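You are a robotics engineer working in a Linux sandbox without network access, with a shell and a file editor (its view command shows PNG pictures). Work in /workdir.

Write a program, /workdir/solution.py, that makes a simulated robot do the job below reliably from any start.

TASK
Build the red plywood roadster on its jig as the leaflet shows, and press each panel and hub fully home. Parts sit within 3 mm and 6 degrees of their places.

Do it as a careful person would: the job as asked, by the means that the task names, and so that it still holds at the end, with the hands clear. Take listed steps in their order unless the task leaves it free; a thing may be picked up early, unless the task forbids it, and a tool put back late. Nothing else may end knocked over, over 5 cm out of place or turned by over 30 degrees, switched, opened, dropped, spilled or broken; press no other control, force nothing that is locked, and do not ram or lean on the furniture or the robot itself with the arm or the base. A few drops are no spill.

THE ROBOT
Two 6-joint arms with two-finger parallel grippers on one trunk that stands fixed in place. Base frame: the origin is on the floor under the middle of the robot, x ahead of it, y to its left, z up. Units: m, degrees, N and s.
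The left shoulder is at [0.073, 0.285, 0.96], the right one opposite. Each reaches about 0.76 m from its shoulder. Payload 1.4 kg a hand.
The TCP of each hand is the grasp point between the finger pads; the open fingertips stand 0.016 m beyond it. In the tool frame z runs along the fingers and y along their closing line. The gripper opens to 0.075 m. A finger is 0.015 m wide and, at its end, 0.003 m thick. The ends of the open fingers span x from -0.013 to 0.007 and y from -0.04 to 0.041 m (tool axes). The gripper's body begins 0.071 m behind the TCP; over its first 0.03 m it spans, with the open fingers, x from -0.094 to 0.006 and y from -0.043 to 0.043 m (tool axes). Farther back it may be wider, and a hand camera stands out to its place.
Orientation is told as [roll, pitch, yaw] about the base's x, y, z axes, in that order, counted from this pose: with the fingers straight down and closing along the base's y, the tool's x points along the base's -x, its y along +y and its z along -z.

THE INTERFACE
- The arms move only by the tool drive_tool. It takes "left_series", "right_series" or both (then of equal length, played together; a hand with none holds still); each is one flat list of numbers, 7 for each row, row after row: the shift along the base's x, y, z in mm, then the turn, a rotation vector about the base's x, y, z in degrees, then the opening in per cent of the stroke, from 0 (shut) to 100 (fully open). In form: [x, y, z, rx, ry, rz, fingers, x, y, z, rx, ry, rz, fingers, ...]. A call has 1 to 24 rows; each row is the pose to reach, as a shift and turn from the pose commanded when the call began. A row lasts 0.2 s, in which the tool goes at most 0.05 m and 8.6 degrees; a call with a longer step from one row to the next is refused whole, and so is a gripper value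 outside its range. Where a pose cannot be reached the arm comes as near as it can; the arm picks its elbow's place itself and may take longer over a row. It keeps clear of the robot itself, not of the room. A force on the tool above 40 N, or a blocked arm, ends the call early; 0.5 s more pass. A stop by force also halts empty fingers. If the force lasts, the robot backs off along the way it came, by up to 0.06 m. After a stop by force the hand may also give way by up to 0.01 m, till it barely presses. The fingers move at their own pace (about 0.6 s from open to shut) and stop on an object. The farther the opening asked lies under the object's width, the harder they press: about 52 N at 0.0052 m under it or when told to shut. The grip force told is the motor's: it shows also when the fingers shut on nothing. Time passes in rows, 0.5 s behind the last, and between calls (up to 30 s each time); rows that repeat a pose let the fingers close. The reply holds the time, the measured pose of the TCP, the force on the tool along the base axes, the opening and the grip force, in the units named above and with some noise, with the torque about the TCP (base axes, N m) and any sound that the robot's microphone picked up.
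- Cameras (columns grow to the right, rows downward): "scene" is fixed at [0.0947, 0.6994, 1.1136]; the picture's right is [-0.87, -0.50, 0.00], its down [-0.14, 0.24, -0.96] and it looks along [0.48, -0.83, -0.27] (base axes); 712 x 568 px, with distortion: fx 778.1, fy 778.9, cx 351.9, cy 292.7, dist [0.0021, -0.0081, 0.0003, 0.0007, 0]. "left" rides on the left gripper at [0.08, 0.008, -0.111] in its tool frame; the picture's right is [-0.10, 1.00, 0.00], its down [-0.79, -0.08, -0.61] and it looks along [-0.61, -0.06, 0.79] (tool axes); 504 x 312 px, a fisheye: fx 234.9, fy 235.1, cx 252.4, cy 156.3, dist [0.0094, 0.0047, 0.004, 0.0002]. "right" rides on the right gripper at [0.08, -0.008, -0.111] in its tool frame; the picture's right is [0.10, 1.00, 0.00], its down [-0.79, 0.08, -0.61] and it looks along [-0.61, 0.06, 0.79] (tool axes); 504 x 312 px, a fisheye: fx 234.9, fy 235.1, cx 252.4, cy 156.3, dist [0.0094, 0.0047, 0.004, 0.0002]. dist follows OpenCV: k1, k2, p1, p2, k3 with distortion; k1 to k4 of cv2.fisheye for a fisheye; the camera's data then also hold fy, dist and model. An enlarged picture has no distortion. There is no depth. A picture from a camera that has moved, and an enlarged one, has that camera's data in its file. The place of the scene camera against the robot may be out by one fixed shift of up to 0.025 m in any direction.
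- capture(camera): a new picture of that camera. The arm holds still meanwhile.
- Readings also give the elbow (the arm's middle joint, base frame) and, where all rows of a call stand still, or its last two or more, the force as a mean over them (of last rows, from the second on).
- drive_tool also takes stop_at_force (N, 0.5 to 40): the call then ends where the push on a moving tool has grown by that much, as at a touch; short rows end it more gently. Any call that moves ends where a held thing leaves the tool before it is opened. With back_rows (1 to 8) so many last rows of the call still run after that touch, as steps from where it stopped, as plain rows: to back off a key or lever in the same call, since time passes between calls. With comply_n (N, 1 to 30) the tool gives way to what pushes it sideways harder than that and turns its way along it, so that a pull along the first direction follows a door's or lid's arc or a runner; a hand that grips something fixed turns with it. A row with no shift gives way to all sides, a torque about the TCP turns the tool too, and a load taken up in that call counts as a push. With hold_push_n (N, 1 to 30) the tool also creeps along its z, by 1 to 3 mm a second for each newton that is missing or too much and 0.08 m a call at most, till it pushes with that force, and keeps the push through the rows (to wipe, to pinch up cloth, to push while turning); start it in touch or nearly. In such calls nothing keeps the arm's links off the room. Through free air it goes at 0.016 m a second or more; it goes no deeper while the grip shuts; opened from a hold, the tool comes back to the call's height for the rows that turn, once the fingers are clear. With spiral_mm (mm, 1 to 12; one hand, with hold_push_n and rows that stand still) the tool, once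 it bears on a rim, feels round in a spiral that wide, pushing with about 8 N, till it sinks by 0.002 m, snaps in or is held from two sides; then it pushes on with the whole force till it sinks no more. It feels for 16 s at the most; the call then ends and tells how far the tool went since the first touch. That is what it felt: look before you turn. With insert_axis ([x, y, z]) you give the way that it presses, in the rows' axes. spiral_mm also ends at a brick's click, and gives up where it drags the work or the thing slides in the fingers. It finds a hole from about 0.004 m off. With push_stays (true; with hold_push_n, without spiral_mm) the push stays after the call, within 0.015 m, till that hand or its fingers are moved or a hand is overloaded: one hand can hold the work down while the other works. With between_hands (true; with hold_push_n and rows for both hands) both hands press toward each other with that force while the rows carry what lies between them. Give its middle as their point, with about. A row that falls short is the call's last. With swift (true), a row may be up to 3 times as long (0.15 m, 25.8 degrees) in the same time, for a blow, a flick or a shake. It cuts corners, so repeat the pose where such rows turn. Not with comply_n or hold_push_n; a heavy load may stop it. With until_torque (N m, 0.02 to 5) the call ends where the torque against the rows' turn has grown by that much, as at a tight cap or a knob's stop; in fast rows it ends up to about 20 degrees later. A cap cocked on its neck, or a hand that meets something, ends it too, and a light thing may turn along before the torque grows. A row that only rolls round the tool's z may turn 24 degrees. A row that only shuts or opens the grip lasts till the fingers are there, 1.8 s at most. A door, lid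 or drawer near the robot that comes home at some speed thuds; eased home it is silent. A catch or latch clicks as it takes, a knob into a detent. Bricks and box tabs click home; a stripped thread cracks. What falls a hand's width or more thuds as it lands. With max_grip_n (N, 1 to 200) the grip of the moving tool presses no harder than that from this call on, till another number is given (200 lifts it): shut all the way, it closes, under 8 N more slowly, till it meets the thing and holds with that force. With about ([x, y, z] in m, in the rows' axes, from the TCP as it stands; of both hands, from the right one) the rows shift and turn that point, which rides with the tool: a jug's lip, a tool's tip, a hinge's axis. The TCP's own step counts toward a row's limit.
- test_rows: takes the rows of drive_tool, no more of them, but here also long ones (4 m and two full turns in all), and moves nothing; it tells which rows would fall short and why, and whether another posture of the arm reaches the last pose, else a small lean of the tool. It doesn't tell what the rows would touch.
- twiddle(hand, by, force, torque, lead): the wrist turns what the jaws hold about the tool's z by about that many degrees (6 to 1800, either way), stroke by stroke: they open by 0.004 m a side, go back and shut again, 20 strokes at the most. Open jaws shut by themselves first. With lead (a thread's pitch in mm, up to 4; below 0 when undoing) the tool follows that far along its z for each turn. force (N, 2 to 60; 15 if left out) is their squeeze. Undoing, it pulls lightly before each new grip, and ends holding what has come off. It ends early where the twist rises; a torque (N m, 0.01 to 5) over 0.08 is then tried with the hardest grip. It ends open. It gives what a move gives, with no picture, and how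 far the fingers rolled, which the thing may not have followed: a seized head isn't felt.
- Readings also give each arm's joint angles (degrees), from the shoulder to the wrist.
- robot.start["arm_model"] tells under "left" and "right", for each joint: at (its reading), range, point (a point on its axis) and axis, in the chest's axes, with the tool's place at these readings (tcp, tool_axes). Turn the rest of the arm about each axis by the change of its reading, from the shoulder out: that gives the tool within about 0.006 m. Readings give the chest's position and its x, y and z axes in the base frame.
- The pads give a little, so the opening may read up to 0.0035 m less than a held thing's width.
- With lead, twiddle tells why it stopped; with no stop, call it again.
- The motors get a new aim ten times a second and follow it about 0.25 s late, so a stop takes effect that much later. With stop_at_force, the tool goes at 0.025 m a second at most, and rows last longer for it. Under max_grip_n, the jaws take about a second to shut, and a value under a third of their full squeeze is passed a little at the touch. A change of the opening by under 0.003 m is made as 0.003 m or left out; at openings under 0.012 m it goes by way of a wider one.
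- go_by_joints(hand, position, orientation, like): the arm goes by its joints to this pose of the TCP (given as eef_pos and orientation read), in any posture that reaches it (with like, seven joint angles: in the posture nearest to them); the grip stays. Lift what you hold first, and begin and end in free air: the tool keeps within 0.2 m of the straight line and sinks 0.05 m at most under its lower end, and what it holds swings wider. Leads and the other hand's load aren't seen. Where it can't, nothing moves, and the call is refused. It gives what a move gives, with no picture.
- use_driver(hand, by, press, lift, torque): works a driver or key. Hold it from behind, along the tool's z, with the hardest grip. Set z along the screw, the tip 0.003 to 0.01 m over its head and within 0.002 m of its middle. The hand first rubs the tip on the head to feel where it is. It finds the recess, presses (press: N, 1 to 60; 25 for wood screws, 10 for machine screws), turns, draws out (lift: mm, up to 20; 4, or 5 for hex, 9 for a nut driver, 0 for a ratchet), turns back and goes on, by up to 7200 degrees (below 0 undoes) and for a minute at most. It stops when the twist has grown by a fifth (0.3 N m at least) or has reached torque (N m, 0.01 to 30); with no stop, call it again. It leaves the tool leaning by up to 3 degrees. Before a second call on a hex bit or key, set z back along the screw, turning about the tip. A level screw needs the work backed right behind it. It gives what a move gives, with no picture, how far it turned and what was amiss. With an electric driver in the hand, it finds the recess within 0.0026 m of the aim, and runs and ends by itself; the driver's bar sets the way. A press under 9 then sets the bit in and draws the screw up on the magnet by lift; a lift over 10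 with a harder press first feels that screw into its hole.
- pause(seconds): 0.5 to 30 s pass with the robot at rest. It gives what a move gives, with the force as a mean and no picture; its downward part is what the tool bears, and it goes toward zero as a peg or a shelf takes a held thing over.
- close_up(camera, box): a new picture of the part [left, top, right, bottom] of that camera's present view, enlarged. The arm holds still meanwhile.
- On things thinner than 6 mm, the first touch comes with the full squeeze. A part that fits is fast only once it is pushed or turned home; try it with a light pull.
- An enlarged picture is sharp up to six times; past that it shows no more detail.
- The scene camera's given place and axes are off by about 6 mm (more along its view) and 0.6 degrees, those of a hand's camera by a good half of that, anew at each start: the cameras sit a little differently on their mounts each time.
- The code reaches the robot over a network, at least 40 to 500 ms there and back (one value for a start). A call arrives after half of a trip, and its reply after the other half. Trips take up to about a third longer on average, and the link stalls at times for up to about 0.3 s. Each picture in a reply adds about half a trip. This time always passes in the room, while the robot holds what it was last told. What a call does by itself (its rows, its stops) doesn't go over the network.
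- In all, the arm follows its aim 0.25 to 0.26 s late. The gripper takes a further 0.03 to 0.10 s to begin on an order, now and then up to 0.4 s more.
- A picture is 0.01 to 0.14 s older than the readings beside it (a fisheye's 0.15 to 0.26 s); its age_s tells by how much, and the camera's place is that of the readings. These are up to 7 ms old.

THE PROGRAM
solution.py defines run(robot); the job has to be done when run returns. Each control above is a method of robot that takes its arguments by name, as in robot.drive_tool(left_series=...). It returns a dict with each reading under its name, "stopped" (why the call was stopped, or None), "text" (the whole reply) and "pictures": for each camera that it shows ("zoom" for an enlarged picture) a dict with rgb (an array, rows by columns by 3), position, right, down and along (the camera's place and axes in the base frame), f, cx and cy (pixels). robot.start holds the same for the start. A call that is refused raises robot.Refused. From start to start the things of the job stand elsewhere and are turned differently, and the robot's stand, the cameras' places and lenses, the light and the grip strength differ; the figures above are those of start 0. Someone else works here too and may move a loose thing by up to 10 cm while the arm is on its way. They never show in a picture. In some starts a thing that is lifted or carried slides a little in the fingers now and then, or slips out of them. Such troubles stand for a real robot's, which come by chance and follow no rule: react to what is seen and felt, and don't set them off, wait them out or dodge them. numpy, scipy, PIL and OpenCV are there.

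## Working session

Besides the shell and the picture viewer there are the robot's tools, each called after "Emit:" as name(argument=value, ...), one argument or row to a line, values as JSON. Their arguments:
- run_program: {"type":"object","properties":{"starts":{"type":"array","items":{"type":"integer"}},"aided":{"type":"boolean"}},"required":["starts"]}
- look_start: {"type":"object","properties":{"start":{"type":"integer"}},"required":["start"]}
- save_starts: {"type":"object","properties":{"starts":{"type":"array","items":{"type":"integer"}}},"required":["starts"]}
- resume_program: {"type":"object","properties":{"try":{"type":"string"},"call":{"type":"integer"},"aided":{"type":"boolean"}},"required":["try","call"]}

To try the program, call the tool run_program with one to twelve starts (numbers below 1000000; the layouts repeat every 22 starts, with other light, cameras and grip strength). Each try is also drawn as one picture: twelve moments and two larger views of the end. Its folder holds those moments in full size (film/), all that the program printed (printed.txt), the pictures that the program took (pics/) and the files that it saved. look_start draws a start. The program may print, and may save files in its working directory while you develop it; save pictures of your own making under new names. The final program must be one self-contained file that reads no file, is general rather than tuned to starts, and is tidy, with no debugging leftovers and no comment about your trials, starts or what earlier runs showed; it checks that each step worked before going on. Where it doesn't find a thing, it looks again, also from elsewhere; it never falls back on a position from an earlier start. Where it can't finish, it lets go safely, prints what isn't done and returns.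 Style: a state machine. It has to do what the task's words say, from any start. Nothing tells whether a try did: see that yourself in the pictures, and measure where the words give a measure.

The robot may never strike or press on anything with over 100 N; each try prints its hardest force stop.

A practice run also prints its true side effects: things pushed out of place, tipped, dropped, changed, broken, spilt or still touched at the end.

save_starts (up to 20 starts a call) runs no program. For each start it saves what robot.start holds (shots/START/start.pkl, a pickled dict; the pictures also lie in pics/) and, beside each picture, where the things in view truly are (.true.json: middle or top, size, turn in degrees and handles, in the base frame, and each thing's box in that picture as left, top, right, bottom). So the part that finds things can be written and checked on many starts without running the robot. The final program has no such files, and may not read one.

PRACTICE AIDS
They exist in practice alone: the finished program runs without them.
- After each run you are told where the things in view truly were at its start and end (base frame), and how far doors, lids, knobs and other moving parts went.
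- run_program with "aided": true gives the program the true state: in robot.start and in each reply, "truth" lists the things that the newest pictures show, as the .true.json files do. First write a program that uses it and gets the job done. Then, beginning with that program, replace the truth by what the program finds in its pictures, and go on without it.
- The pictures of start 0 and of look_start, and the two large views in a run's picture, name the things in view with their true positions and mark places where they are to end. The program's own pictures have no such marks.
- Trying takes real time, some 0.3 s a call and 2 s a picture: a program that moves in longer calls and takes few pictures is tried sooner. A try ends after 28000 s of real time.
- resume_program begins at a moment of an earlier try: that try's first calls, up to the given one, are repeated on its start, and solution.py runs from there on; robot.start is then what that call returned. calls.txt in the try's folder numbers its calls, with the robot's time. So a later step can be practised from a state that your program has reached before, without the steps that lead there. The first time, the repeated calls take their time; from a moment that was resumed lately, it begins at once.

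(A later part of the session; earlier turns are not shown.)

```bash
cd /workdir; cat src/70_planner*
```

```text
# ----------------------------------------------------------------------------------------------------------- planner

FINGERTIP, SPIN_COST = 16.0, 2.0
SIGHT = np.array([(x, y, FINGERTIP) for x in (-12, 3, 18) for y in (-14, 0, 14)], float)
TIP_CORNERS = np.array([(5.5, 0, FINGERTIP), (7, 0, FINGERTIP - 1.5), (-4, 0, FINGERTIP), (-7, 0, FINGERTIP - 1.5)])


class Place:
    """Where a part belongs on the car. It goes in along way, and at each gate, so many mm from home, has to find a
    slot by moving along an axis. It may be let go at loose mm. The last push leans toward the middle of the jig.
    Behind it may be the place of a part that it is to hold on."""

    def __init__(self, name, kind, position, way, gates, loose, flips=(), spins=1, behind=None):
        self.name, self.kind, self.way, self.gates, self.entry, self.loose = name, kind, way, gates, gates[0][0], loose
        self.level, self.behind = way @ Z == 0, behind
        self.push = unit(way - 0.15 * Z if self.level else way - 0.12 * np.sign(position[1]) * Y)
        self.poses = [shift(*position) @ turn(180 * flip) @ turn(360 * k / spins * Y)
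                      for flip in (0 * Z, *flips) for k in range(spins)]


def leaflet():
    """The places in the order of the leaflet's steps; within a step, the tail's come first."""
    corners = [(f"{end} {hand}", x, side) for end, x in zip(("rear", "front"), AXLES[::-1])
               for hand, side in SIDES.items()]
    wheels = [Place(f"{name} wheel", "wheel", (x, side * 47.2, AXLE_HEIGHT), -side * Y, [(15.3, X)], 2, [Z], 36)
              for name, x, side in corners]
    hubs = [Place(f"{name} hub", "hub", (x, side * 54, AXLE_HEIGHT), -side * Y, [(8.5, X)], 0, [Z], 2, wheel)
            for (name, x, side), wheel in zip(corners, wheels)]
    crossing = [(36, Y), (14, X), (5, X)]
    return [*(Place(f"{hand} side", "side", (0, side * TRACK, 0), -Z, [(20, Y), (11, X), (6, Y)], 2)
              for hand, side in SIDES.items()),
            Place("rear wall", "wall", (REAR_WALL_X, 0, 0), -Z, crossing, 2, [Z]),
            Place("front wall", "wall", (FRONT_WALL_X, 0, 0), -Z, crossing, 2, [Z]),
            Place("tailboard", "tailboard", (TAILBOARD_X, 0, 0), -Z, crossing, 2),
            Place("radiator", "radiator", (RADIATOR_X, 0, 0), -Z, crossing, 2),
            Place("rear deck", "rear deck", (76, 0, 47), -Z, [(8, X)], 1),
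            Place("engine cover", "engine cover", (-69.5, 0, 47), -Z, [(8, X)], 1),
            Place("windscreen", "windscreen", (WINDSCREEN_X, 0, 0), -Z, [(40, Y), (18, X), (5, X)], 2),
            *wheels, *hubs]


class Grasp:
    """A pose of the tool in a part's frame, with the part's width there and the opening to come at it with.
    Where the part turns as the fingers shut, the tool comes at it in another pose. Not all are fit to put it in."""

    def __init__(self, pose, width, play, cost, approach=None, fit=True):
        self.fit = fit
        self.pose, self.width, self.opening, self.cost = pose, width, min(width + 2 * play, STROKE), cost
        self.approach = pose if approach is None else approach


def grasps(spot, axis, width, depth, play, cost=0.0, about=-Z, angles=range(-70, 71, 5)):
    """The grasps that close along an axis on a spot, with the fingertips by a depth beyond it."""
    for angle, sign in itertools.product(angles, (1, -1)):
        along = apply(turn(angle * axis), about)
        pose = frame(np.cross(sign * axis, along), sign * axis, spot) @ shift(-1, 0, depth - FINGERTIP)
        yield Grasp(pose, width, play, cost)


def rim_grasps(radius, depth, slants, fit=True):
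    for angle, slant in itertools.product(range(0, 360, 30), slants):
        out = apply(turn(angle * Y), Z)
        for grasp in grasps(radius * out, Y, 6, depth, 6, about=-out, angles=[slant]):
            yield Grasp(grasp.pose, 6, 6, abs(slant) / 60, fit=fit)


def panel_grasps(tab):
    return [*grasps((0, 0, 48.5), Y, 2 * tab, 3, 6), *grasps((0, 0, 43), X, 6, 5, 6, 1.0, angles=range(-60, 61, 15))]


def side_grasps():
    found = [grasp for x, z in ((-85, 26), (-54, 26), (-25, 26), (0, 24), (61, 26), (88, 26))
             for grasp in grasps((x, 0, z), Y, 6, 6, 6, abs(x) / 40, angles=range(-60, 61, 10))]
    for first, second in itertools.pairwise(STATIONS):
        middle = (first + second) / 2
        found += grasps((middle, 0, 30), X, second - first - 6.4, 5, 1.6, 1.5 + abs(middle) / 40)
    return found


def cover_grasps(middle, end):
    square = [grasp for about in (-Z, Z) for grasp in grasps((middle, 0, 0), Y, 56, 4, 6, 1.5, about)]
    askew = [Grasp(grasp.pose, 56, 10, 3.5 + abs(skew) / 8, turn(skew * Z) @ grasp.pose)
             for grasp in square[:len(square) // 2] for skew in (-32, -24, -16, -8, 8, 16, 24, 32)]
    return [*square, *askew, *grasps((end, 0, 0), Z, 6, 5, 6, 2.0, -np.sign(end) * X, range(-60, 61, 20))]


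def tip_grasps(spot, axis, width, play, toward, most=70):
    """The grasps that close along an axis, with the foremost corners of the fingertips as far toward as a spot."""
    for lean, sign in itertools.product(range(-most, most + 1, 10), (1, -1)):
        pose = frame(np.cross(sign * axis, apply(turn(lean * axis), toward)), sign * axis, spot)
        yield Grasp(pose @ shift(-TIP_CORNERS[np.argmax(apply(pose, TIP_CORNERS) @ toward)]), width, play, 0)


def pocket_grasps(hub):
    """The grasps across the level diameter of a hub in its rack, as it stands or after it has been spun there."""
    up = hub.pose[2, :3]
    upright = turn(heading(up[[2, 0]]) * Y)
    for way, tilt in itertools.product((Y, -Y), (5, 10, 15, 20)):
        pose = turn(tilt * np.cross(way, Z)) @ frame(way, np.cross(way, Z))
        corners = apply(pose, TIP_CORNERS)
        pose = upright @ shift((1.3 - (corners @ way).max()) * way - (3.3 + corners[:, 2].min()) * Z) @ pose
        yield Grasp(pose, 26, 4, (tilt / 20) ** 2)
        for spin in (*range(-50, -5, 5), *range(10, 55, 5)):
            yield Grasp(turn(spin * Y) @ pose, 26, 4, (tilt / 20) ** 2 + SPIN_COST, pose)


def flat_grasps(normal, spans, skews=(0,)):
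    """The grasps on the edges of a part that lies on either face. Each span is a spot, an axis and a width."""
    for (spot, axis, width), sign, skew in itertools.product(spans, (1, -1), skews):
        swing = twist(np.r_[0, 0, 0, skew * normal], np.array(spot))
        for grasp in tip_grasps(spot + 1.6 * sign * normal, axis, width, 0, sign * normal):
            yield Grasp(grasp.pose, width, 5 + abs(skew) / 3, abs(skew) / 5, swing @ grasp.pose, False)


def edge_grasps(slab):
    """Grasps across the thickness all round a part, to pass it on by."""
    hull = wound(cv2.convexHull(slab.rings[0].astype(np.float32))[:, 0], 1)
    for start, run in zip(hull, np.roll(hull, -1, axis=0) - hull):
        inward, count = unit(run[::-1] * (-1, 1)), int(norm(run) / 25 + 0.55)
        for spot in start + 6 * inward + (np.arange(count)[:, None] + 0.5) / max(count, 1) * run:
            if slab.colour_at(spot + np.array(circle(0, 0, 3.5, 6))).all():
                spot, about = apply(slab.pose, (*spot, 0)), slab.pose[:3, :2] @ inward
                for grasp in grasps(spot, slab.pose[:3, 2], 6, 4, 6, about=about, angles=(-30, 0, 30)):
                    yield Grasp(grasp.pose, 6, 6, 0.5 + norm(spot - (0, 0, 20)) / 50, fit=False)


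def shoves(holder, way, near):
    """The poses of the shut fingers beside a rack or stand, from which to push it along a way, best near a point."""
    outline, way = np.array(rectangle(-1, 1, -1, 1)) * holder.shape.extent[:2], way @ holder.pose[:3, :3]
    for start, run in zip(outline, np.roll(outline, -1, axis=0) - outline):
        inward = unit(np.r_[-run[1], run[0], 0])
        spots = np.linspace(start, start + run, int(norm(run) / 10))[1:-1] if inward @ way > 0.6 else ()
        for spot, lean in itertools.product(spots, (0, 12, 24)):
            spot, over = np.r_[spot, 6] - (9 + lean / 5) * inward, turn(lean * np.cross(Z, way))
            for grasp in tip_grasps(spot, apply(over, way), 0, 0, apply(over, -Z), 50):
                yield Grasp(grasp.pose, 0, 0, norm(apply(holder.pose, spot) - near) / 25 + lean / 20)


def diameters(width):
    return [((0, 0, 0), apply(turn(angle * Y), X), width) for angle in range(0, 180, 15)]


def hub_grasps():
    """The grasps across a hub's diameters. Those that show the camera only its rim cost more."""
    for (_, axis, width), way in itertools.product(diameters(26), (Y, -Y)):
        for grasp in tip_grasps(1.3 * way, axis, width, 4, way, 80):
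            grasp.cost = max(0, 2 - 6 * abs(unit(apply(grasp.pose, (80, 0, -111)))[1]))
            yield grasp


def roomy(kind, choices):
    """Those of some grasps in which neither hand meets the part with its camera, its body or its open fingers."""
    hands, part = [Hand(Body("ghost", None), side) for side in SIDES.values()], [Body(kind, SHAPES[kind])]
    return [grasp for grasp in choices if clearance(hands[0].at(grasp.approach, grasp.opening)[:2], part, 1) > -0.5
            and all(clearance(hand.at(grasp.pose, grasp.opening)[2:], part, 12) >= 12 for hand in hands)]


GRASPS = {
    "side": roomy("side", side_grasps()),
    "wall": panel_grasps(15),
    "radiator": panel_grasps(10),
    "tailboard": panel_grasps(6),
    "windscreen": [*grasps((0, 0, 70), Y, 69, 4.5, 6), *grasps((0, 0, 80), X, 6, 4, 6, 0.5, angles=range(-60, 61, 15))],
    "engine cover": roomy("engine cover", cover_grasps(-6, -38)),
    "rear deck": roomy("rear deck", [*cover_grasps(-1, 33), *grasps((12, 0, 0), Y, 56, 3.5, 6)]),
    "wheel": list(rim_grasps(21, 5, range(-55, 56, 5))),
    "hub": list(hub_grasps()),
}
PRESSING = {"engine cover": list(grasps((-22, 0, 0), Y, 54.5, 3.5, 6))}
PASSING = {kind: roomy(kind, edge_grasps(SHAPES[kind].slabs[0])) for kind in GRASPS}
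PASSING.update(wheel=GRASPS["wheel"][::9], hub=list(rim_grasps(9.5, 3.5, range(-40, 41, 10), False)))
SKEWS = (-30, -15, 0, 15, 30)
STRAY_GRASPS = {
    "side": list(flat_grasps(Y, [((x, 0, 18), Z, 36) for x in (-88, -52, 58, 85)] + [((15, 0, 14), Z, 28)], SKEWS)),
    **{kind: list(flat_grasps(X, [((0, 0, 23.5), Z, 57), ((0, 0, 48.5), Y, 2 * tab)], SKEWS))
       for kind, tab in (("wall", 15), ("radiator", 10), ("tailboard", 6))},
    "windscreen": list(flat_grasps(X, [((0, 0, 23.5), Z, 57), ((0, 0, 80), Z, 8), ((0, 0, 68), Y, 69)], SKEWS)),
    **{kind: list(flat_grasps(Z, [((0, 0, 0), Y, 56)], SKEWS)) for kind in ("engine cover", "rear deck")},
    "wheel": list(flat_grasps(Y, diameters(56))),
}


def square_to(axes, offset):
    """What is left of an offset across some axes."""
    return offset - axes * (axes @ offset)[..., None]


def posture_cost(joints, tools):
    """How awkward postures are: close to a limit, with the wrist folded or the fingers far from upright."""
    margin = np.fmin(slack(joints), 0.02 * (joints[..., 2] - STRAIGHT) ** 2)
    tilt = np.degrees(np.arccos(np.clip(-tools[..., 2, 2], -1, 1)))
    cost = 22 / np.maximum(margin - 2, 0.5) + ((joints[..., 4] - 90) / 45) ** 2 + (tilt / 50) ** 2
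    return np.where(margin > 2.5, cost, np.inf)


class Hold:
    """An arm's grasp on a part at a pose."""

    def __init__(self, arm, grasp, pose, cost):
        self.arm, self.grasp, self.pose, self.cost = arm, grasp, pose, cost


class Site:
    """Where a part is to be held: at any of some poses, with room for the hand at some offsets from there.
    The fingers come open to take it, or else hold it and are to let go with some play. They may have to push there.
    It has a cost if the camera's view is barred at the first two offsets, or if a level part would go on in jerks."""

    def __init__(self, poses, offsets, obstacles, play=None, push=None, level=False):
        self.poses, self.offsets, self.obstacles, self.play = np.array(poses), offsets, obstacles, play
        self.push, self.level, self.crowdings = push, level, {}

    def tool(self, grasp):
        return grasp.approach if self.play is None else grasp.pose

    def stations(self, tools):
        """The tool at each offset. Open fingers come square to their closing line."""
        for offset in self.offsets:
            station = tools.copy()
            station[..., :3, 3] += square_to(tools[..., :3, 1], offset) if self.play is None else offset
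            yield station

    def costs(self, arm, choices):
        tools = self.poses @ np.array([self.tool(grasp) for grasp in choices])[:, None]
        costs = np.max([posture_cost(arm.joints_for(station), tools) for station in self.stations(tools)], 0)
        costs += arm.handicap
        return costs if self.push is None else costs + norm(np.cross(tools[..., :3, 2], self.push)) ** 2

    def crowding(self, arm, grasp, tool):
        """The cost of having little room for the fingers and the hand, and things in front of the camera."""
        fingers, hand, hidden = 6.0, 18.0, []
        for station in self.stations(tool):
            bodies = arm.ghost.at(station, grasp.opening if self.play is None else grasp.width + 2 * self.play)
            fingers, hand = clearance(bodies[:2], self.obstacles, fingers), clearance(bodies[2:], self.obstacles, hand)
            if min(fingers, hand / 3) < 0.3:
                return np.inf
            eye = apply(station, arm.mount[:3, 3])
            rays = apply(station, SIGHT) - eye
            hidden.append(np.mean(cast(self.obstacles, eye, unit(rays))[0] < 0.7 * norm(rays)))
        cost = 4 / (fingers + 0.7) + 18 / (hand + 2) + 40 / (hand + 1) ** 2 - 1
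        if not self.level:
            return cost + 3.5 * max(hidden[:2])
        rates = jacobian(arm.side, arm.joints_for(tool), apply(tool, PINCH))
        return cost + 30 * max(hidden[:2]) + 30 * jerkiness(rates, unit(self.offsets[1]))

    def known_crowding(self, arm, grasp, pose):
        tool = pose @ self.tool(grasp)
        key = arm.name, np.round(tool + 0.0123, 1).tobytes()
        if key not in self.crowdings:
            self.crowdings[key] = self.crowding(arm, grasp, tool)
        return self.crowdings[key]

    def holds(self, arm, choices, count, source=None):
        """The best holds here; given a source with one pose, only with grasps that also serve there."""
        costs = self.costs(arm, choices) + [[grasp.cost] for grasp in choices]
        costs = costs + source.costs(arm, choices) if source else costs
        found, tried, taken = [], len(self.crowdings), set()
        for index in np.argsort(costs, axis=None)[:np.isfinite(costs).sum()]:
            row, column = divmod(index, len(self.poses))
            enough = len(found) >= count and costs[row, column] > found[count - 1].cost - 0.6
            if enough or len(self.crowdings) > tried + 300:
                break
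            grasp, pose = choices[row], self.poses[column]
            if row in taken:
                continue
            cost = costs[row, column] + (source.known_crowding(arm, grasp, source.poses[0]) if source else 0)
            cost += self.known_crowding(arm, grasp, pose) if np.isfinite(cost) else 0
            if np.isfinite(cost):
                taken.add(row)
                found = sorted(found + [Hold(arm, grasp, pose, cost)], key=lambda hold: hold.cost)
        return found[:count]


def meeting_poses():
    turns = Rotation.random(3000, random_state=0).as_matrix()
    spots = np.array(list(itertools.product((390, 440, 490), (-60, 0, 60), (910, 950))), float)
    poses = np.tile(np.eye(4), (len(turns), 1, 1))
    poses[:, :3, :3], poses[:, :3, 3] = turns, spots[np.arange(len(poses)) % len(spots)]
    return poses


MEETING_POSES, HANDOVER_COST, BACK_OFF = meeting_poses(), 3.0, 50.0


def parting(part, pair):
    """The least gap to the other arm and the part, as either arm comes to a meeting from its rest or goes back."""
    gap = 20.0
    for hold, other in (pair, pair[::-1]):
        still = other.arm.phantom(other.arm.joints_for(part.pose @ other.grasp.pose), other.grasp.opening, [])
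        start = hold.arm.joints_for(part.pose @ hold.grasp.pose @ shift(0, 0, -BACK_OFF))
        for share in np.linspace(0, 0.8, 8) ** 2:
            moving = hold.arm.phantom(start + share * (REST - start), hold.grasp.opening, [])
            gap = clearance(moving, still + [part], gap)
    return max(gap, 0)


def meeting(part, given, taken, obstacles):
    """The best hold in the air for one arm to take a part from the other, if the two grasps leave each other room."""
    pair, gap, best = (given, taken), 20.0, None
    for backs in ((0, 0), (0, 20), (20, 0), (0, BACK_OFF), (BACK_OFF, 0)):
        gap = clearance(*[hold.arm.ghost.at(hold.grasp.pose @ shift(0, 0, -back), hold.grasp.opening)
                          for hold, back in zip(pair, backs)], gap)
    if gap < 4:
        return None
    poses = MEETING_POSES @ shift(-(given.grasp.pose[:3, 3] + taken.grasp.pose[:3, 3]) / 2)
    costs = sum(Site(poses, [0 * Z], []).costs(hold.arm, [hold.grasp])[0] - hold.arm.handicap for hold in pair)
    costs += HANDOVER_COST + 40 / gap + 0.3 * RANDOM.random(len(poses))
    for index in np.argsort(costs)[:min(12, np.isfinite(costs).sum())]:
        if best and best.cost < costs[index] + 1:
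            break
        bones, bodies, free = [], [Body(part.name, part.shape, poses[index])], True
        for hold in pair:
            tool = poses[index] @ hold.grasp.pose
            free &= slack(hold.arm.joints_for(tool @ shift(0, 0, -BACK_OFF))) > 5
            joints = links(hold.arm.side, hold.arm.joints_for(tool))[2:5, :3, 3]
            bones.append(np.vstack([np.linspace(a, b, 8) for a, b in itertools.pairwise(joints)]))
            bodies += hold.arm.ghost.at(tool, hold.grasp.opening)
        if free and norm(bones[0][:, None] - bones[1]).min() > 130 and clearance(bodies, obstacles, 30) >= 30:
            cost = costs[index] + 100 / (parting(bodies[0], pair) + 5) - 4
            best = best if best and best.cost < cost else Hold(taken.arm, taken.grasp, poses[index], cost)
    return best


def route_cost(route):
    return sum(hold.cost for hold in route) if route and all(route) else np.inf


def handovers(part, routes, holds, obstacles, limit=40):
    """Routes that go on from some others to holds of the other arm, over a meeting in the air."""

    def promise(option):
        route, hold = option
        first, second = (apply(end.grasp.pose, (-30, 0, -60)) for end in (route[-1], hold))
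        return route_cost(route) + hold.cost + (min(norm(first - second) - 170, 30) / 30) ** 2

    longer = []
    for arm in holds:
        options = itertools.product([route for route in routes if route[-1].arm is not arm], holds[arm])
        longer += [[*route, meeting(part, route[-1], hold, obstacles), hold]
                   for route, hold in sorted(options, key=promise)[:limit]]
    return sorted(filter(all, longer), key=route_cost)


def best_route(rig, part, source, target, held=None):
    """The holds by which a part gets from its source, or from a present hold, to its target."""
    choices, passing, routes = GRASPS[part.name], PASSING[part.name], []
    racked = part.name == "hub" and part.carrier.name == "wheel rack"
    direct = [held.grasp] if held else list(pocket_grasps(part)) if racked else choices
    for arm in [held.arm] * held.grasp.fit if held else rig.arms:
        for end in target.holds(arm, direct, 1, source):
            routes.append([held or Hold(arm, end.grasp, part.pose, 0), end])
    if min(map(route_cost, routes), default=np.inf) > 12:
        flat = roomy(part.name, STRAY_GRASPS.get(part.name, [])) if part.carrier.name == "table" else []
        takings = choices * (not racked) + passing + flat
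        ends = {arm: target.holds(arm, choices, 60) for arm in rig.arms}
        begun = [[held]] if held else [[hold] for arm in rig.arms for hold in source.holds(arm, takings, 8)]
        for count in (1, 2, 3):
            routes += handovers(part, begun, ends, target.obstacles)[:1]
            if count == 3 or min(map(route_cost, routes), default=np.inf) < 10 + 10 * count:
                break
            middles = {arm: [Hold(arm, grasp, None, grasp.cost) for grasp in passing] for arm in rig.arms}
            begun = handovers(part, begun, middles, target.obstacles, 60)
    best = min(routes, key=route_cost, default=None)
    return best and best[:1] + [hold for hold in best[1:] if hold.pose is not None]
```

```bash
cd /workdir; cat src/90_job*
```

```text
# --------------------------------------------------------------------------------------------------------------- job

HOVER, LIFT, SHOVE, PATIENCE = 4.0, 45.0, 18.0, 7
PUSHES = (14, 20, 26, 32, 39, 46)


class Job(Cell):
    """The state machine. Each state is a method that returns the name of the next one."""

    def __init__(self, robot):
        super().__init__(robot)
        self.state, self.places, self.built = "survey", leaflet(), {}
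        self.car = self.stubs = self.place = self.part = self.route = self.home = self.stumble = None
        self.setbacks, self.shuffles, self.pressers, self.shoved = 0, 0, [], []

    def run(self):
        while self.state:
            self.step()

    def step(self):
        try:
            self.state = getattr(self, self.state)()
        except (Trouble, ValueError, cv2.error) as trouble:
            print(f"Setback in {self.state}: {trouble}")
            self.setbacks += 1
            self.stumble = self.state
            if self.route:
                self.arm.handicap += 7 if self.arm.load and not self.arm.empty else 2
            endings = {"give_up": "finish", "finish": "report"}
            self.state = endings.get(self.state, "recover" if self.setbacks <= PATIENCE else "give_up")

    # What is known of the part in hand

    @property
    def arm(self):
        return self.route[0].arm

    @property
    def way(self):
        return self.car.pose[:3, :3] @ self.place.way

    def seat(self, height):
        """The part's pose at a height before its home."""
        return self.car.pose @ shift(-self.place.way * height) @ self.home

    def misfit(self):
        """How the part lies against its home, in the car's axes."""
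        return difference(inverse(self.car.pose) @ self.part.pose, self.home)

    def height(self):
        return -self.misfit()[:3] @ self.place.way

    def choose_home(self, pose):
        self.home = min(self.place.poses, key=lambda home: norm(difference(self.car.pose @ home, pose)))

    def engaged(self):
        """Whether the part has found its slots or its stub."""
        misfit = self.misfit()
        return (self.height() < self.place.entry - (3 if self.place.level else 1.5)
                and norm(square_to(self.place.way, misfit[:3])) < 4 and norm(misfit[3:]) < 20)

    def in_the_way(self):
        """The rack or stand that leaves no room to bring a wheel to its stub, if it may be pushed any farther."""
        ghosts = [Body("ghost", SHAPES[self.place.kind], self.car.pose @ shift(offset) @ self.place.poses[0])
                  for offset in (0 * Z, -self.place.way * (self.place.entry + HOVER + 2))]
        return next((holder for holder in self.found.values() if self.place.kind == "wheel" and holder.name != "jig"
                     and self.shoved.count(holder) < 2 and clearance(ghosts, [holder]) < 5), None)

    def stages(self):
        """Offsets from home: where the part is let go, where it is lined up, and where it arrives over the car."""
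        before = -self.way * (self.place.entry + HOVER)
        return [-self.way * self.place.loose, before, before + (60 * Z - 6 * self.way if self.place.level else 35 * Z)]

    def source(self, pose, way=-Z, push=None):
        return Site([pose], [0 * way, -20 * way, -LIFT * way], self.obstacles(self.part), push=push)

    def target(self, spare=0):
        """The part's place on the car, with so many mm of reach to spare."""
        stages = self.stages() + [self.stages()[-1] + spare * X] * (spare > 0)
        return Site(self.car.pose @ np.array(self.place.poses), stages, self.obstacles(self.part), 3,
                    None if self.place.kind == "wheel" else self.way, self.place.level)

    # Looking

    def watch(self, arm, bodies, points, wide=False):
        """Looks at some bodies from a hand and from aside. Tells whether the last of them was seen."""
        views = [arm.view()] if wide else []
        views += [self.rig.overseer.view(points), arm.view(points)]
        seen = [self.follow(views, body) for body in bodies][-1]
        if seen and bodies[-1].name == "hub" and self.state in ("spin", "pick", "carry"):
            self.find_spin(bodies[-1], views)
        return seen

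    def unsettle(self, amount):
        """Allows for the part having slid in the fingers, by about so many mm."""
        self.world.shake(self.part, self.part.carrier.pose @ shift(PINCH), (amount, 0.1, amount),
                         amount * np.array([0.7, 2.3, 0.7]))

    def observe(self, wide=False):
        """Looks at the part and the car."""
        arm, part = self.arm, self.part
        self.world.blur(arm.play, 0.8, 0.3)
        self.world.blur(self.car, 0.1, (0.15, 0.15, 0.6 if self.place.level else 0.15))
        if part.carrier is arm.tool:
            self.unsettle(1 if wide else 0.3)
        points = np.vstack([part.probes, apply(self.seat(0), part.shape.probes)])
        return self.watch(arm, [self.car, part], widened(points, max(26 - part.shape.radius, 0)), wide)

    def has_gone(self, wheel):
        """Whether the cameras show for sure that a wheel has left its stub."""
        self.world.blur(wheel, (0.5, 3, 0.5), (2, 12, 2))
        views = self.close_views(widened(wheel.probes, 8))
        fits = [self.recognise([view], wheel) for view in views]
        note("  wheel there", verdict(fits), sum(fit.support for fit in fits))
        return verdict(fits) < 0.25 and sum(fit.support for fit in fits) > 60 and not any(fit.good for fit in fits)

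    # Handling

    def take(self, hold, way, landmarks, pose):
        """Brings the open fingers along a way to the part, whose pose a function tells, and shuts them on it."""
        part, arm, grasp = self.part, hold.arm, hold.grasp
        way, planned = square_to((pose() @ grasp.approach)[:3, 1], way), pose()

        def goal(back):
            if norm(difference(pose(), planned)[3:]) > 18:
                raise Trouble(f"the {part.name} is turned otherwise than was thought")
            return shift(-way * back) @ pose() @ grasp.approach

        arm.grip(grasp.opening)
        self.travel(arm, arm.joints_for(goal(LIFT)))
        if not self.watch(arm, [*landmarks, part], part.probes, True):
            raise Trouble(f"the {part.name} is not where it was")
        arm.way_out = [-20 * way, (20 - LIFT) * way]
        arm.move(goal(20))
        arm.servo(goal(20), spread((4, max(grasp.opening - grasp.width, 6) / 4, 4), (2, 3, 2), arm.tool.pose))
        arm.move(goal(3), speed=30)
        self.watch(arm, [*landmarks, part], widened(apply(goal(0), [PINCH]), 32))
        arm.servo(goal(0), spread((1.3, 1.0, 1.1), (1.5, 2, 1.5), arm.tool.pose))
        arm.grip(0)
        note("== width", arm.width, grasp.width, difference(arm.tool.pose, goal(0)))
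        if abs(arm.width + 0.8 - grasp.width) > 3:
            raise Trouble(f"the fingers missed the {part.name}")
        local = inverse(arm.tool.pose) @ part.pose @ grasp.approach @ inverse(grasp.pose)
        local = twist(np.r_[0, 0, 0, np.degrees(np.cross(local[:3, :3] @ grasp.pose[:3, 1], Y))], PINCH) @ local
        local = shift(0, -apply(local, grasp.pose[:3, 3])[1], 0) @ local
        self.world.put(part, arm.tool, arm.tool.pose @ local)
        self.unsettle(1)

    def release(self, arm):
        """Opens the fingers no wider than there is room for, and takes them away."""
        grasp = next((hold.grasp for hold in self.route or [] if hold.arm is arm), None)
        if grasp and arm.way_out:
            arm.grip(max(arm.opening, min(grasp.width + 6, grasp.opening)))
        arm.leave()

    def line_up(self):
        """Brings the part just before its first gate."""
        place = self.place
        tolerance = spread((0.8, 1.2, 0.8) if place.level else (1, 1, 3), (1.2, 0.9, 0.7 + place.level))
        for _ in range(3):
            if not self.observe():
                raise Trouble(f"the {place.name} is out of sight")
            if self.arm.servo(self.seat(place.entry + HOVER - place.level), tolerance, self.part, 5) == 0:
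                break

    def bear(self, poses, force):
        """Takes the part through some poses under a light push."""
        smooth = self.place.level and jerkiness(self.arm.linkage.effect(self.part.middle), self.way) < 0.3
        aims = self.arm.bearing(poses, force, self.part, smooth)
        self.arm.send(aims[1:] + aims[-1:] * 2)

    def advance(self, height, force):
        self.bear(line(self.part.pose, self.seat(height), 15), force * self.way)

    def sweep(self, reach, drag, force):
        """Slides the part over its seat and on by a reach, under a push and against a drag. Tells how short it fell."""
        reach, middle = self.car.pose[:3, :3] @ reach, self.seat(self.height())
        end = shift(reach) @ middle
        poses = line(self.part.pose, middle, 8) if norm(difference(middle, self.part.pose)) > 1 else []
        self.bear([self.part.pose] + poses + line(middle, end, 5), force * self.way + drag * unit(reach))
        return (end - self.part.pose)[:3, 3] @ unit(reach)

    def pass_gate(self, gate, axis):
        level = self.place.level
        if self.height() > gate + 10:
            self.arm.move(self.seat(gate + 4), self.part, 30)
        self.advance(min(self.height(), gate) - 4, 0.01)
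        drag = 0.5
        for attempt in range(9):
            if not self.observe() and level:
                raise Trouble(f"the {self.place.name} is out of sight")
            note("  gate", gate, self.misfit().round(1), self.arm.force)
            if self.height() < gate - 2:
                return
            if level and (abs(self.misfit()[2]) > 1.4 or attempt == 5):
                self.arm.move(self.seat(gate + HOVER - 1), self.part, 30)
                self.line_up()
                self.advance(gate - 4, 0.01)
                drag = 0.5
                continue
            if level and self.height() < gate - (0.6, 0, 2)[attempt % 3]:
                lift = -np.sign(self.misfit()[2]) * (-1) ** (attempt in (3, 7))
                self.arm.send(self.arm.bearing([self.arm.tool.pose] * 4, 5 * self.way + (2 + attempt % 3) * lift * Z))
                self.arm.relax()
                note("  chamfer", lift, self.misfit().round(1), self.arm.force)
                continue
            astray = np.abs(self.misfit()[:2])
            if not level and astray.max() > 0.7:
                axis = (X, Y)[astray.argmax()]
            sense = -np.sign(self.misfit()[:3] @ axis)
            short = self.sweep(sense * (1.0 + 0.3 * attempt) * axis, drag, 2 - 0.5 * level)
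            note("  swept", sense, drag, self.misfit().round(1), self.arm.force)
            self.advance(self.height() - 2, 2 if level else 2.5 + 0.5 * attempt * (astray.max() < 0.7))
            drag = np.clip(drag + 0.2 * short, 0, 3)
        raise Trouble(f"the {self.place.name} does not go in")

    def back_out(self):
        """Draws a wheel or a hub off its stub, and sees that it is off, lest the car be lifted with it."""
        for _ in range(3):
            if self.height() < self.place.entry + 2:
                self.arm.move(self.seat(self.place.entry + 2 * HOVER), self.part, 25)
                self.observe()
        self.arm.way_out = [LIFT * Z]

    def put_down(self, arm):
        """Lays what an arm holds on a free spot of the table, as flat as the grasp allows."""
        part, obstacles = arm.load[0], self.obstacles()[1:]
        normal = (part.local @ part.shape.slabs[0].pose)[:3, 2]
        leans = [turn(angle * axis) @ DOWN for angle in (0, 25, -25, 45, -45) for axis in (X, Y)]
        leans.sort(key=lambda lean: -abs(lean[2, :3] @ normal))
        for lean, x, y in itertools.product(leans, (340, 400, 460, 520), (300, 400, 200, 480, 100)):
            tool = shift(x, y * arm.side, 0) @ turn(heading((x - SHOULDER[0], arm.side * (y - SHOULDER[1]))) * Z) @ lean
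            bodies = arm.ghost.at(tool, arm.width + 8) + [Body(part.name, part.shape, part.local, arm.ghost.tool)]
            lowest = [body.probes[:, 2].min() for body in bodies]
            tool[2, 3] = TABLE_HEIGHT + 1.5 - min(lowest)
            arm.ghost.at(tool, arm.width)
            if (lowest[-1] < min(lowest) + 6 and clearance(bodies, obstacles, 25) >= 25
                    and slack(arm.joints_for(np.array([tool, shift(LIFT * Z) @ tool]))).min() > 5):
                self.travel(arm, arm.joints_for(shift(LIFT * Z) @ tool))
                arm.move(tool, speed=30)
                self.world.put(part, self.world.table, part.pose, 5, 10)
                arm.grip(arm.width + 8)
                arm.withdraw(-LIFT * tool[:3, 2], 30)
                return
        raise Trouble(f"there is no room to put the {part.name} down")

    # The states

    def survey(self):
        self.look_round()
        if self.missing():
            raise Trouble("not found: " + ", ".join(self.missing()))
        if self.car is None:
            self.car, = self.world.carried(self.found["jig"])
            self.stubs = self.world.add(Body("stubs", None, carrier=self.car))
        return "choose"

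    def choose(self):
        """Chooses the next place, the part for it and the way to bring it there. A stray part comes first."""
        place = next((place for place in self.places if place not in self.built), None)
        if place is None:
            return "finish"
        if place is not self.place:
            self.place, self.setbacks, self.shuffles = place, 0, 0
            for arm in self.rig.arms:
                arm.handicap = 0
        if self.in_the_way():
            return "make_room"
        loose, racked = ([part for holder in holders for part in self.world.carried(holder) if part.name == place.kind]
                         for holders in ([self.world.table], self.found.values()))
        options, spare = [], (10 if self.shuffles else 25) * (place.kind == "hub")
        for self.part in loose or racked:
            route = best_route(self.rig, self.part, self.source(self.part.pose), self.target(spare))
            options.append((route_cost(route), self.part, route))
        cost, self.part, self.route = min(options, key=lambda option: option[0])
        if self.route is None:
            raise Trouble(f"the {place.name} is out of reach")
        note("==", place.name, round(cost, 1), [hold.arm.name for hold in self.route])
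        self.rig.snapped, self.pressers, grasp = False, [], self.route[0].grasp
        return "spin" if place.kind == "hub" and grasp.approach is not grasp.pose else "pick"

    def make_room(self):
        """Pushes a rack or stand a little away from the car, with the shut fingers."""
        holder, self.part, self.route = self.in_the_way(), None, None
        self.shoved.append(holder)
        choices = list(shoves(holder, -self.way, apply(self.car.pose, self.place.poses[0][:3, 3])))
        site = Site([holder.pose], [0 * Z, 20 * Z, LIFT * Z], self.obstacles(), 0)
        holds = [hold for arm in self.rig.arms for hold in site.holds(arm, choices, 1)]
        if not holds:
            raise Trouble(f"the {holder.name} is in the way and out of reach")
        hold = min(holds, key=lambda hold: hold.cost)
        arm, tool = hold.arm, hold.grasp.pose
        note("== shove", holder.name, arm.name, hold.cost)
        self.rest(self.rig.other(arm))
        arm.grip(0)
        self.travel(arm, arm.joints_for(shift(LIFT * Z) @ holder.pose @ tool))
        self.watch(arm, [self.car, holder], widened(apply(holder.pose @ tool, [PINCH]), 60), True)
        arm.way_out = [LIFT * Z]
        for height in (20, 0):
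            goal = shift(height * Z) @ holder.pose @ tool
            arm.move(goal, speed=30)
            arm.servo(goal, spread(2.5, 4), tries=3)
        arm.move(shift(-(SHOVE + 7) * self.way) @ goal, speed=20)
        arm.withdraw(4 * self.way, 20)
        arm.leave()
        holder.pose = shift(-SHOVE * self.way) @ holder.pose
        self.world.blur(holder, (6, 6, 0), (0, 0, 6))
        self.watch(arm, [self.car, holder], holder.probes, True)
        return "choose"

    def shuffle(self):
        """Counts the moves that only serve to get another grasp, lest they go on for ever."""
        self.shuffles += 1
        if self.shuffles % 6 == 0:
            raise Trouble(f"no grasp on the {self.part.name} will do")

    def spin(self):
        """Turns a hub in its pocket, so that the arm will reach the car with a grasp across its level diameter."""
        self.shuffle()
        part, rack, grasp = self.part, self.part.carrier, self.route[0].grasp
        spun = part.local @ grasp.approach @ inverse(grasp.pose)
        start, end = self.source(part.pose), self.source(rack.pose @ spun)
        holds = [hold for arm in self.rig.arms for hold in end.holds(arm, PASSING["hub"], 1, start)]
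        if not holds:
            raise Trouble("the hub is out of reach")
        self.route = [min(holds, key=lambda hold: hold.cost)]
        arm = self.arm
        self.rest(self.rig.other(arm))
        self.take(self.route[0], -Z, [rack], lambda: part.pose)
        arm.move(shift(2 * Z) @ rack.pose @ spun, part, 45)
        self.world.put(part, rack, rack.pose @ spun, 0.7, (1, 5, 1))
        self.release(arm)
        self.watch(arm, [rack, part], part.probes)
        note("spun", difference(spun, part.usual), difference(part.local, spun))
        part.usual = part.local
        return "choose"

    def pick(self):
        holder = self.part.carrier
        self.rest(self.rig.other(self.arm))
        self.arm.synchronise()
        self.take(self.route[0], -Z, [holder] if holder in self.found.values() else [], lambda: self.part.pose)
        if holder in self.found.values():
            self.world.blur(holder, (5, 5, 0), (0, 0, 2))
        if self.part.name == "hub":
            self.world.blur(self.part, 0.5, (1, 6, 1))
        self.arm.way_out = [20 * Z, (LIFT - 20) * Z]
        self.arm.leave()
        return "carry"

    def carry(self):
        """Sees how the part has come to lie in the fingers, and plans the rest of its way from that."""
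        arm, part, planned = self.arm, self.part, self.route[0].grasp
        if not self.watch(arm, [part], part.probes):
            raise Trouble(f"the {part.name} is out of sight")
        grasp = Grasp(inverse(part.local), planned.width, (planned.opening - planned.width) / 2, 0, fit=planned.fit)
        note("held off plan by", difference(grasp.pose, planned.pose))
        target = self.target()
        route = best_route(self.rig, part, None, target, Hold(arm, grasp, None, 0))
        slip = difference(grasp.pose @ shift(PINCH), planned.pose @ shift(PINCH))
        in_reach = len(self.route) > 2 or np.isfinite(target.costs(arm, [grasp]).min())
        if norm(slip[:3]) < 2.5 and norm(slip[3:]) < 8 and in_reach and len(self.route) > 1:
            route = min(route, self.route, key=lambda way: route_cost(way) + 2 * (way is self.route))
        if route is None:
            raise Trouble(f"the {part.name} cannot be brought to its place as it is held")
        note([hold.arm.name for hold in route], route_cost(route))
        self.route = route
        return "offer" if len(route) == 2 else "hand_over"

    def hand_over(self):
        self.shuffle()
        given, taken = self.route[:2]
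        giver, part = given.arm, self.part
        self.rest(taken.arm)
        self.travel(giver, giver.joints_for(taken.pose, part))
        self.unsettle(1)
        self.watch(giver, [part], part.probes)
        self.take(taken, (part.pose @ taken.grasp.pose)[:3, 2], [], lambda: part.pose)
        self.route, taken.arm.way_out = self.route[1:], []
        giver.way_out = [-BACK_OFF * giver.tool.pose[:3, 2]]
        giver.grip(given.grasp.opening)
        giver.leave()
        self.rest(giver)
        return "carry"

    def offer(self):
        arm, place, part = self.arm, self.place, self.part
        self.choose_home(self.route[-1].pose)
        self.rest(self.rig.other(arm))
        self.travel(arm, arm.joints_for(shift(self.stages()[-1]) @ self.seat(0), part))
        self.observe(True)
        if place.behind and self.has_gone(self.built[place.behind]):
            self.put_down(arm)
            self.place, self.part, self.route = place.behind, self.built.pop(place.behind), None
            return "search"
        arm.way_out = [LIFT * Z]
        arm.move(self.seat(place.entry + HOVER + 1), part)
        self.line_up()
        return "insert"

    def insert(self):
        arm, place = self.arm, self.place
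        arm.way_out = [-self.way * (place.entry + HOVER), LIFT * Z]
        for gate, axis in place.gates:
            if self.height() > gate - 2:
                self.pass_gate(gate, axis)
        if place.level and self.height() > 2:
            arm.move(self.seat(2), self.part, 20)
        self.advance(self.height() - 3 if place.level else 0, 1.5 if place.kind == "wheel" else 2.5)
        self.observe()
        note("  gate end", self.misfit().round(1), arm.force)
        central = abs(apply(self.route[0].grasp.pose, PINCH)[0]) < 45
        return "press" if central and place.kind != "wheel" else "let_go"

    def press(self):
        """Pushes harder and harder, till the part snaps home."""
        arm, push = self.arm, self.car.pose[:3, :3] @ self.place.push
        self.pressers.append(arm)
        for force in PUSHES[:len(self.pressers) + 3]:
            light, hard = (arm.bearing([arm.tool.pose], amount * push)[0] for amount in (2, force))
            if self.rig.snapped or not arm.can_aim([hard]):
                break
            try:
                arm.send([*np.linspace(light, hard, 4), hard, hard, hard, *np.linspace(hard, light, 4)[1:], light])
            except Trouble:
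                if arm.empty:
                    break
            note("== push", force, self.rig.snapped, self.misfit().round(1), arm.width)
        self.world.loosen(self.car, *CAR_PLAY, 0.5)
        return "square_up" if self.rig.snapped and self.place is self.places[-1] else "let_go"

    def square_up(self):
        """Sets the car straight again in the play of its jig, by the last hub."""
        car, part = self.car, self.part
        self.arm.relax()
        for _ in range(4):
            self.observe()
            askew = difference(car.usual, car.local)
            note("askew", askew)
            if abs(askew[5]) < 0.6:
                break
            middle = car.carrier.pose @ car.usual
            self.bear(line(part.pose, moved(part.pose, difference(middle @ self.home, self.seat(0))), 6),
                      0.7 * np.sign(askew[5]) * np.cross(Z, unit(self.home[:3, 3])))
            self.arm.relax()
            self.world.loosen(car, *CAR_PLAY, 0.5)
        return "let_go"

    def let_go(self):
        arm, part, place = self.arm, self.part, self.place
        if not arm.empty:
            arm.relax()
            if not (self.observe() and self.engaged() or self.rig.snapped):
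                raise Trouble(f"the {place.name} is not in its place")
        if place.kind != "hub":
            arm.way_out = [LIFT * Z]
        self.world.put(part, self.stubs if place.level else self.car,
                       self.seat(0 if self.rig.snapped else max(self.height(), 1)), 0.1, 0.1)
        self.release(arm)
        return "check"

    def check(self):
        """Sees whether the part is home, has to be pressed again or has got lost."""
        part, place = self.part, self.place
        self.world.loosen(self.car, *CAR_PLAY, 0.85)
        if not self.rig.snapped:
            self.world.blur(part, (1, 2, 1) if place.level else 1.5, 5 if place.level else 2)
        seen = self.observe(True)
        note("== final", place.name, seen, self.rig.snapped, self.misfit().round(1))
        if not self.rig.snapped and not (seen and self.engaged()):
            return "search"
        if self.rig.snapped or place.kind == "wheel" and self.height() < 3:
            self.built[place], part.pose = part, self.seat(0)
            return "choose"
        if len(self.pressers) > 4:
            print(f"The {place.name} does not snap home.")
            return "give_up"
        return "regrasp"

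    def regrasp(self):
        """Takes a part that is in its place but not home anew, with a grasp that is chosen for pushing."""
        place = self.place
        way = self.way if place.kind == "hub" else -Z
        site = self.source(self.seat(self.height()), way, None if place.kind == "wheel" else self.way)
        choices = GRASPS[place.kind] + PRESSING.get(place.kind, [])
        holds = [hold for arm in self.rig.arms for hold in site.holds(arm, choices, 1)]
        if not holds:
            raise Trouble(f"the {place.name} is out of reach")
        self.route = [min(holds, key=lambda hold: hold.cost + 2 * self.pressers.count(hold.arm))]
        note("== again", self.arm.name, self.route[0].cost)
        self.rest(self.rig.other(self.arm))
        self.take(self.route[0], way, [self.car], lambda: self.seat(self.height()))
        self.observe()
        return "insert"

    def recover(self):
        """Gets the hands clear after a setback, and goes on from where the part is now."""
        part, lost = self.part, False
        for arm in self.rig.arms:
            if arm.load and (arm.empty or self.rig.snapped):
                lost = not self.rig.snapped
                self.world.put(part, self.world.table if lost else self.stubs if self.place.level else self.car,
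                               part.pose if lost else self.seat(0))
        if self.stumble in ("insert", "press", "let_go") and self.place.level and self.arm.load:
            self.back_out()
        for arm in sorted(self.rig.arms, key=lambda arm: len(arm.load)):
            arm.leave() if arm.load else self.release(arm)
        if self.car is None or part is None or self.missing():
            return "survey"
        if part.carrier.name == "tool":
            if self.stumble == "carry":
                self.rest(self.arm)
            if self.stumble != "carry" or self.setbacks % 3:
                self.unsettle(2)
                self.route = self.route[:1]
                return "carry"
            self.put_down(self.arm)
        return "check" if part.carrier in (self.car, self.stubs) else "search"

    def search(self):
        """Finds a part that has slipped, fallen or been moved, alone or with its rack."""
        part, holder, last, near = self.part, self.part.carrier, self.part.pose, self.part.middle
        for arm in self.rig.arms:
            arm.grip(0)
            if not arm.empty and self.route and arm is self.arm:
                self.world.put(part, arm.tool, arm.tool.pose @ inverse(self.route[0].grasp.pose))
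                self.unsettle(3)
                return "carry"
        views = [self.look_out(arm, OUTLOOKS[0]) for arm in self.rig.arms]
        if not self.confirm(part, [last], self.close_views(widened(part.probes, 15))):
            self.world.put(part, self.world.table, shift(0, 0, -1000))
            if "rack" in holder.name and not any(self.follow([view], holder) for view in views):
                self.world.put(part, holder, last)
                self.mislay(holder)
                self.part = None
                return "survey"
            if not self.seek(part, near):
                part.pose, self.setbacks = last, self.setbacks + PATIENCE // 2
                raise Trouble(f"the {part.name} is nowhere to be seen")
        self.choose_home(part.pose)
        if self.engaged():
            self.world.put(part, self.stubs if self.place.level else self.car, part.pose, 1, 2)
            return "regrasp"
        if part.carrier in (self.car, self.stubs):
            self.world.put(part, self.world.table, part.pose, 1, 2)
        return "choose"

    def give_up(self):
        for arm in self.rig.arms:
            arm.leave()
            if arm.load and not arm.empty:
                self.put_down(arm)
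        return "finish"

    def finish(self):
        for arm in self.rig.arms:
            self.rest(arm)
        return "report"

    def report(self):
        undone = [place.name for place in self.places if place not in self.built]
        print("Not done: " + ", ".join(undone) if undone else "The roadster is built.")


def run(robot):
    Job(robot).run()
```

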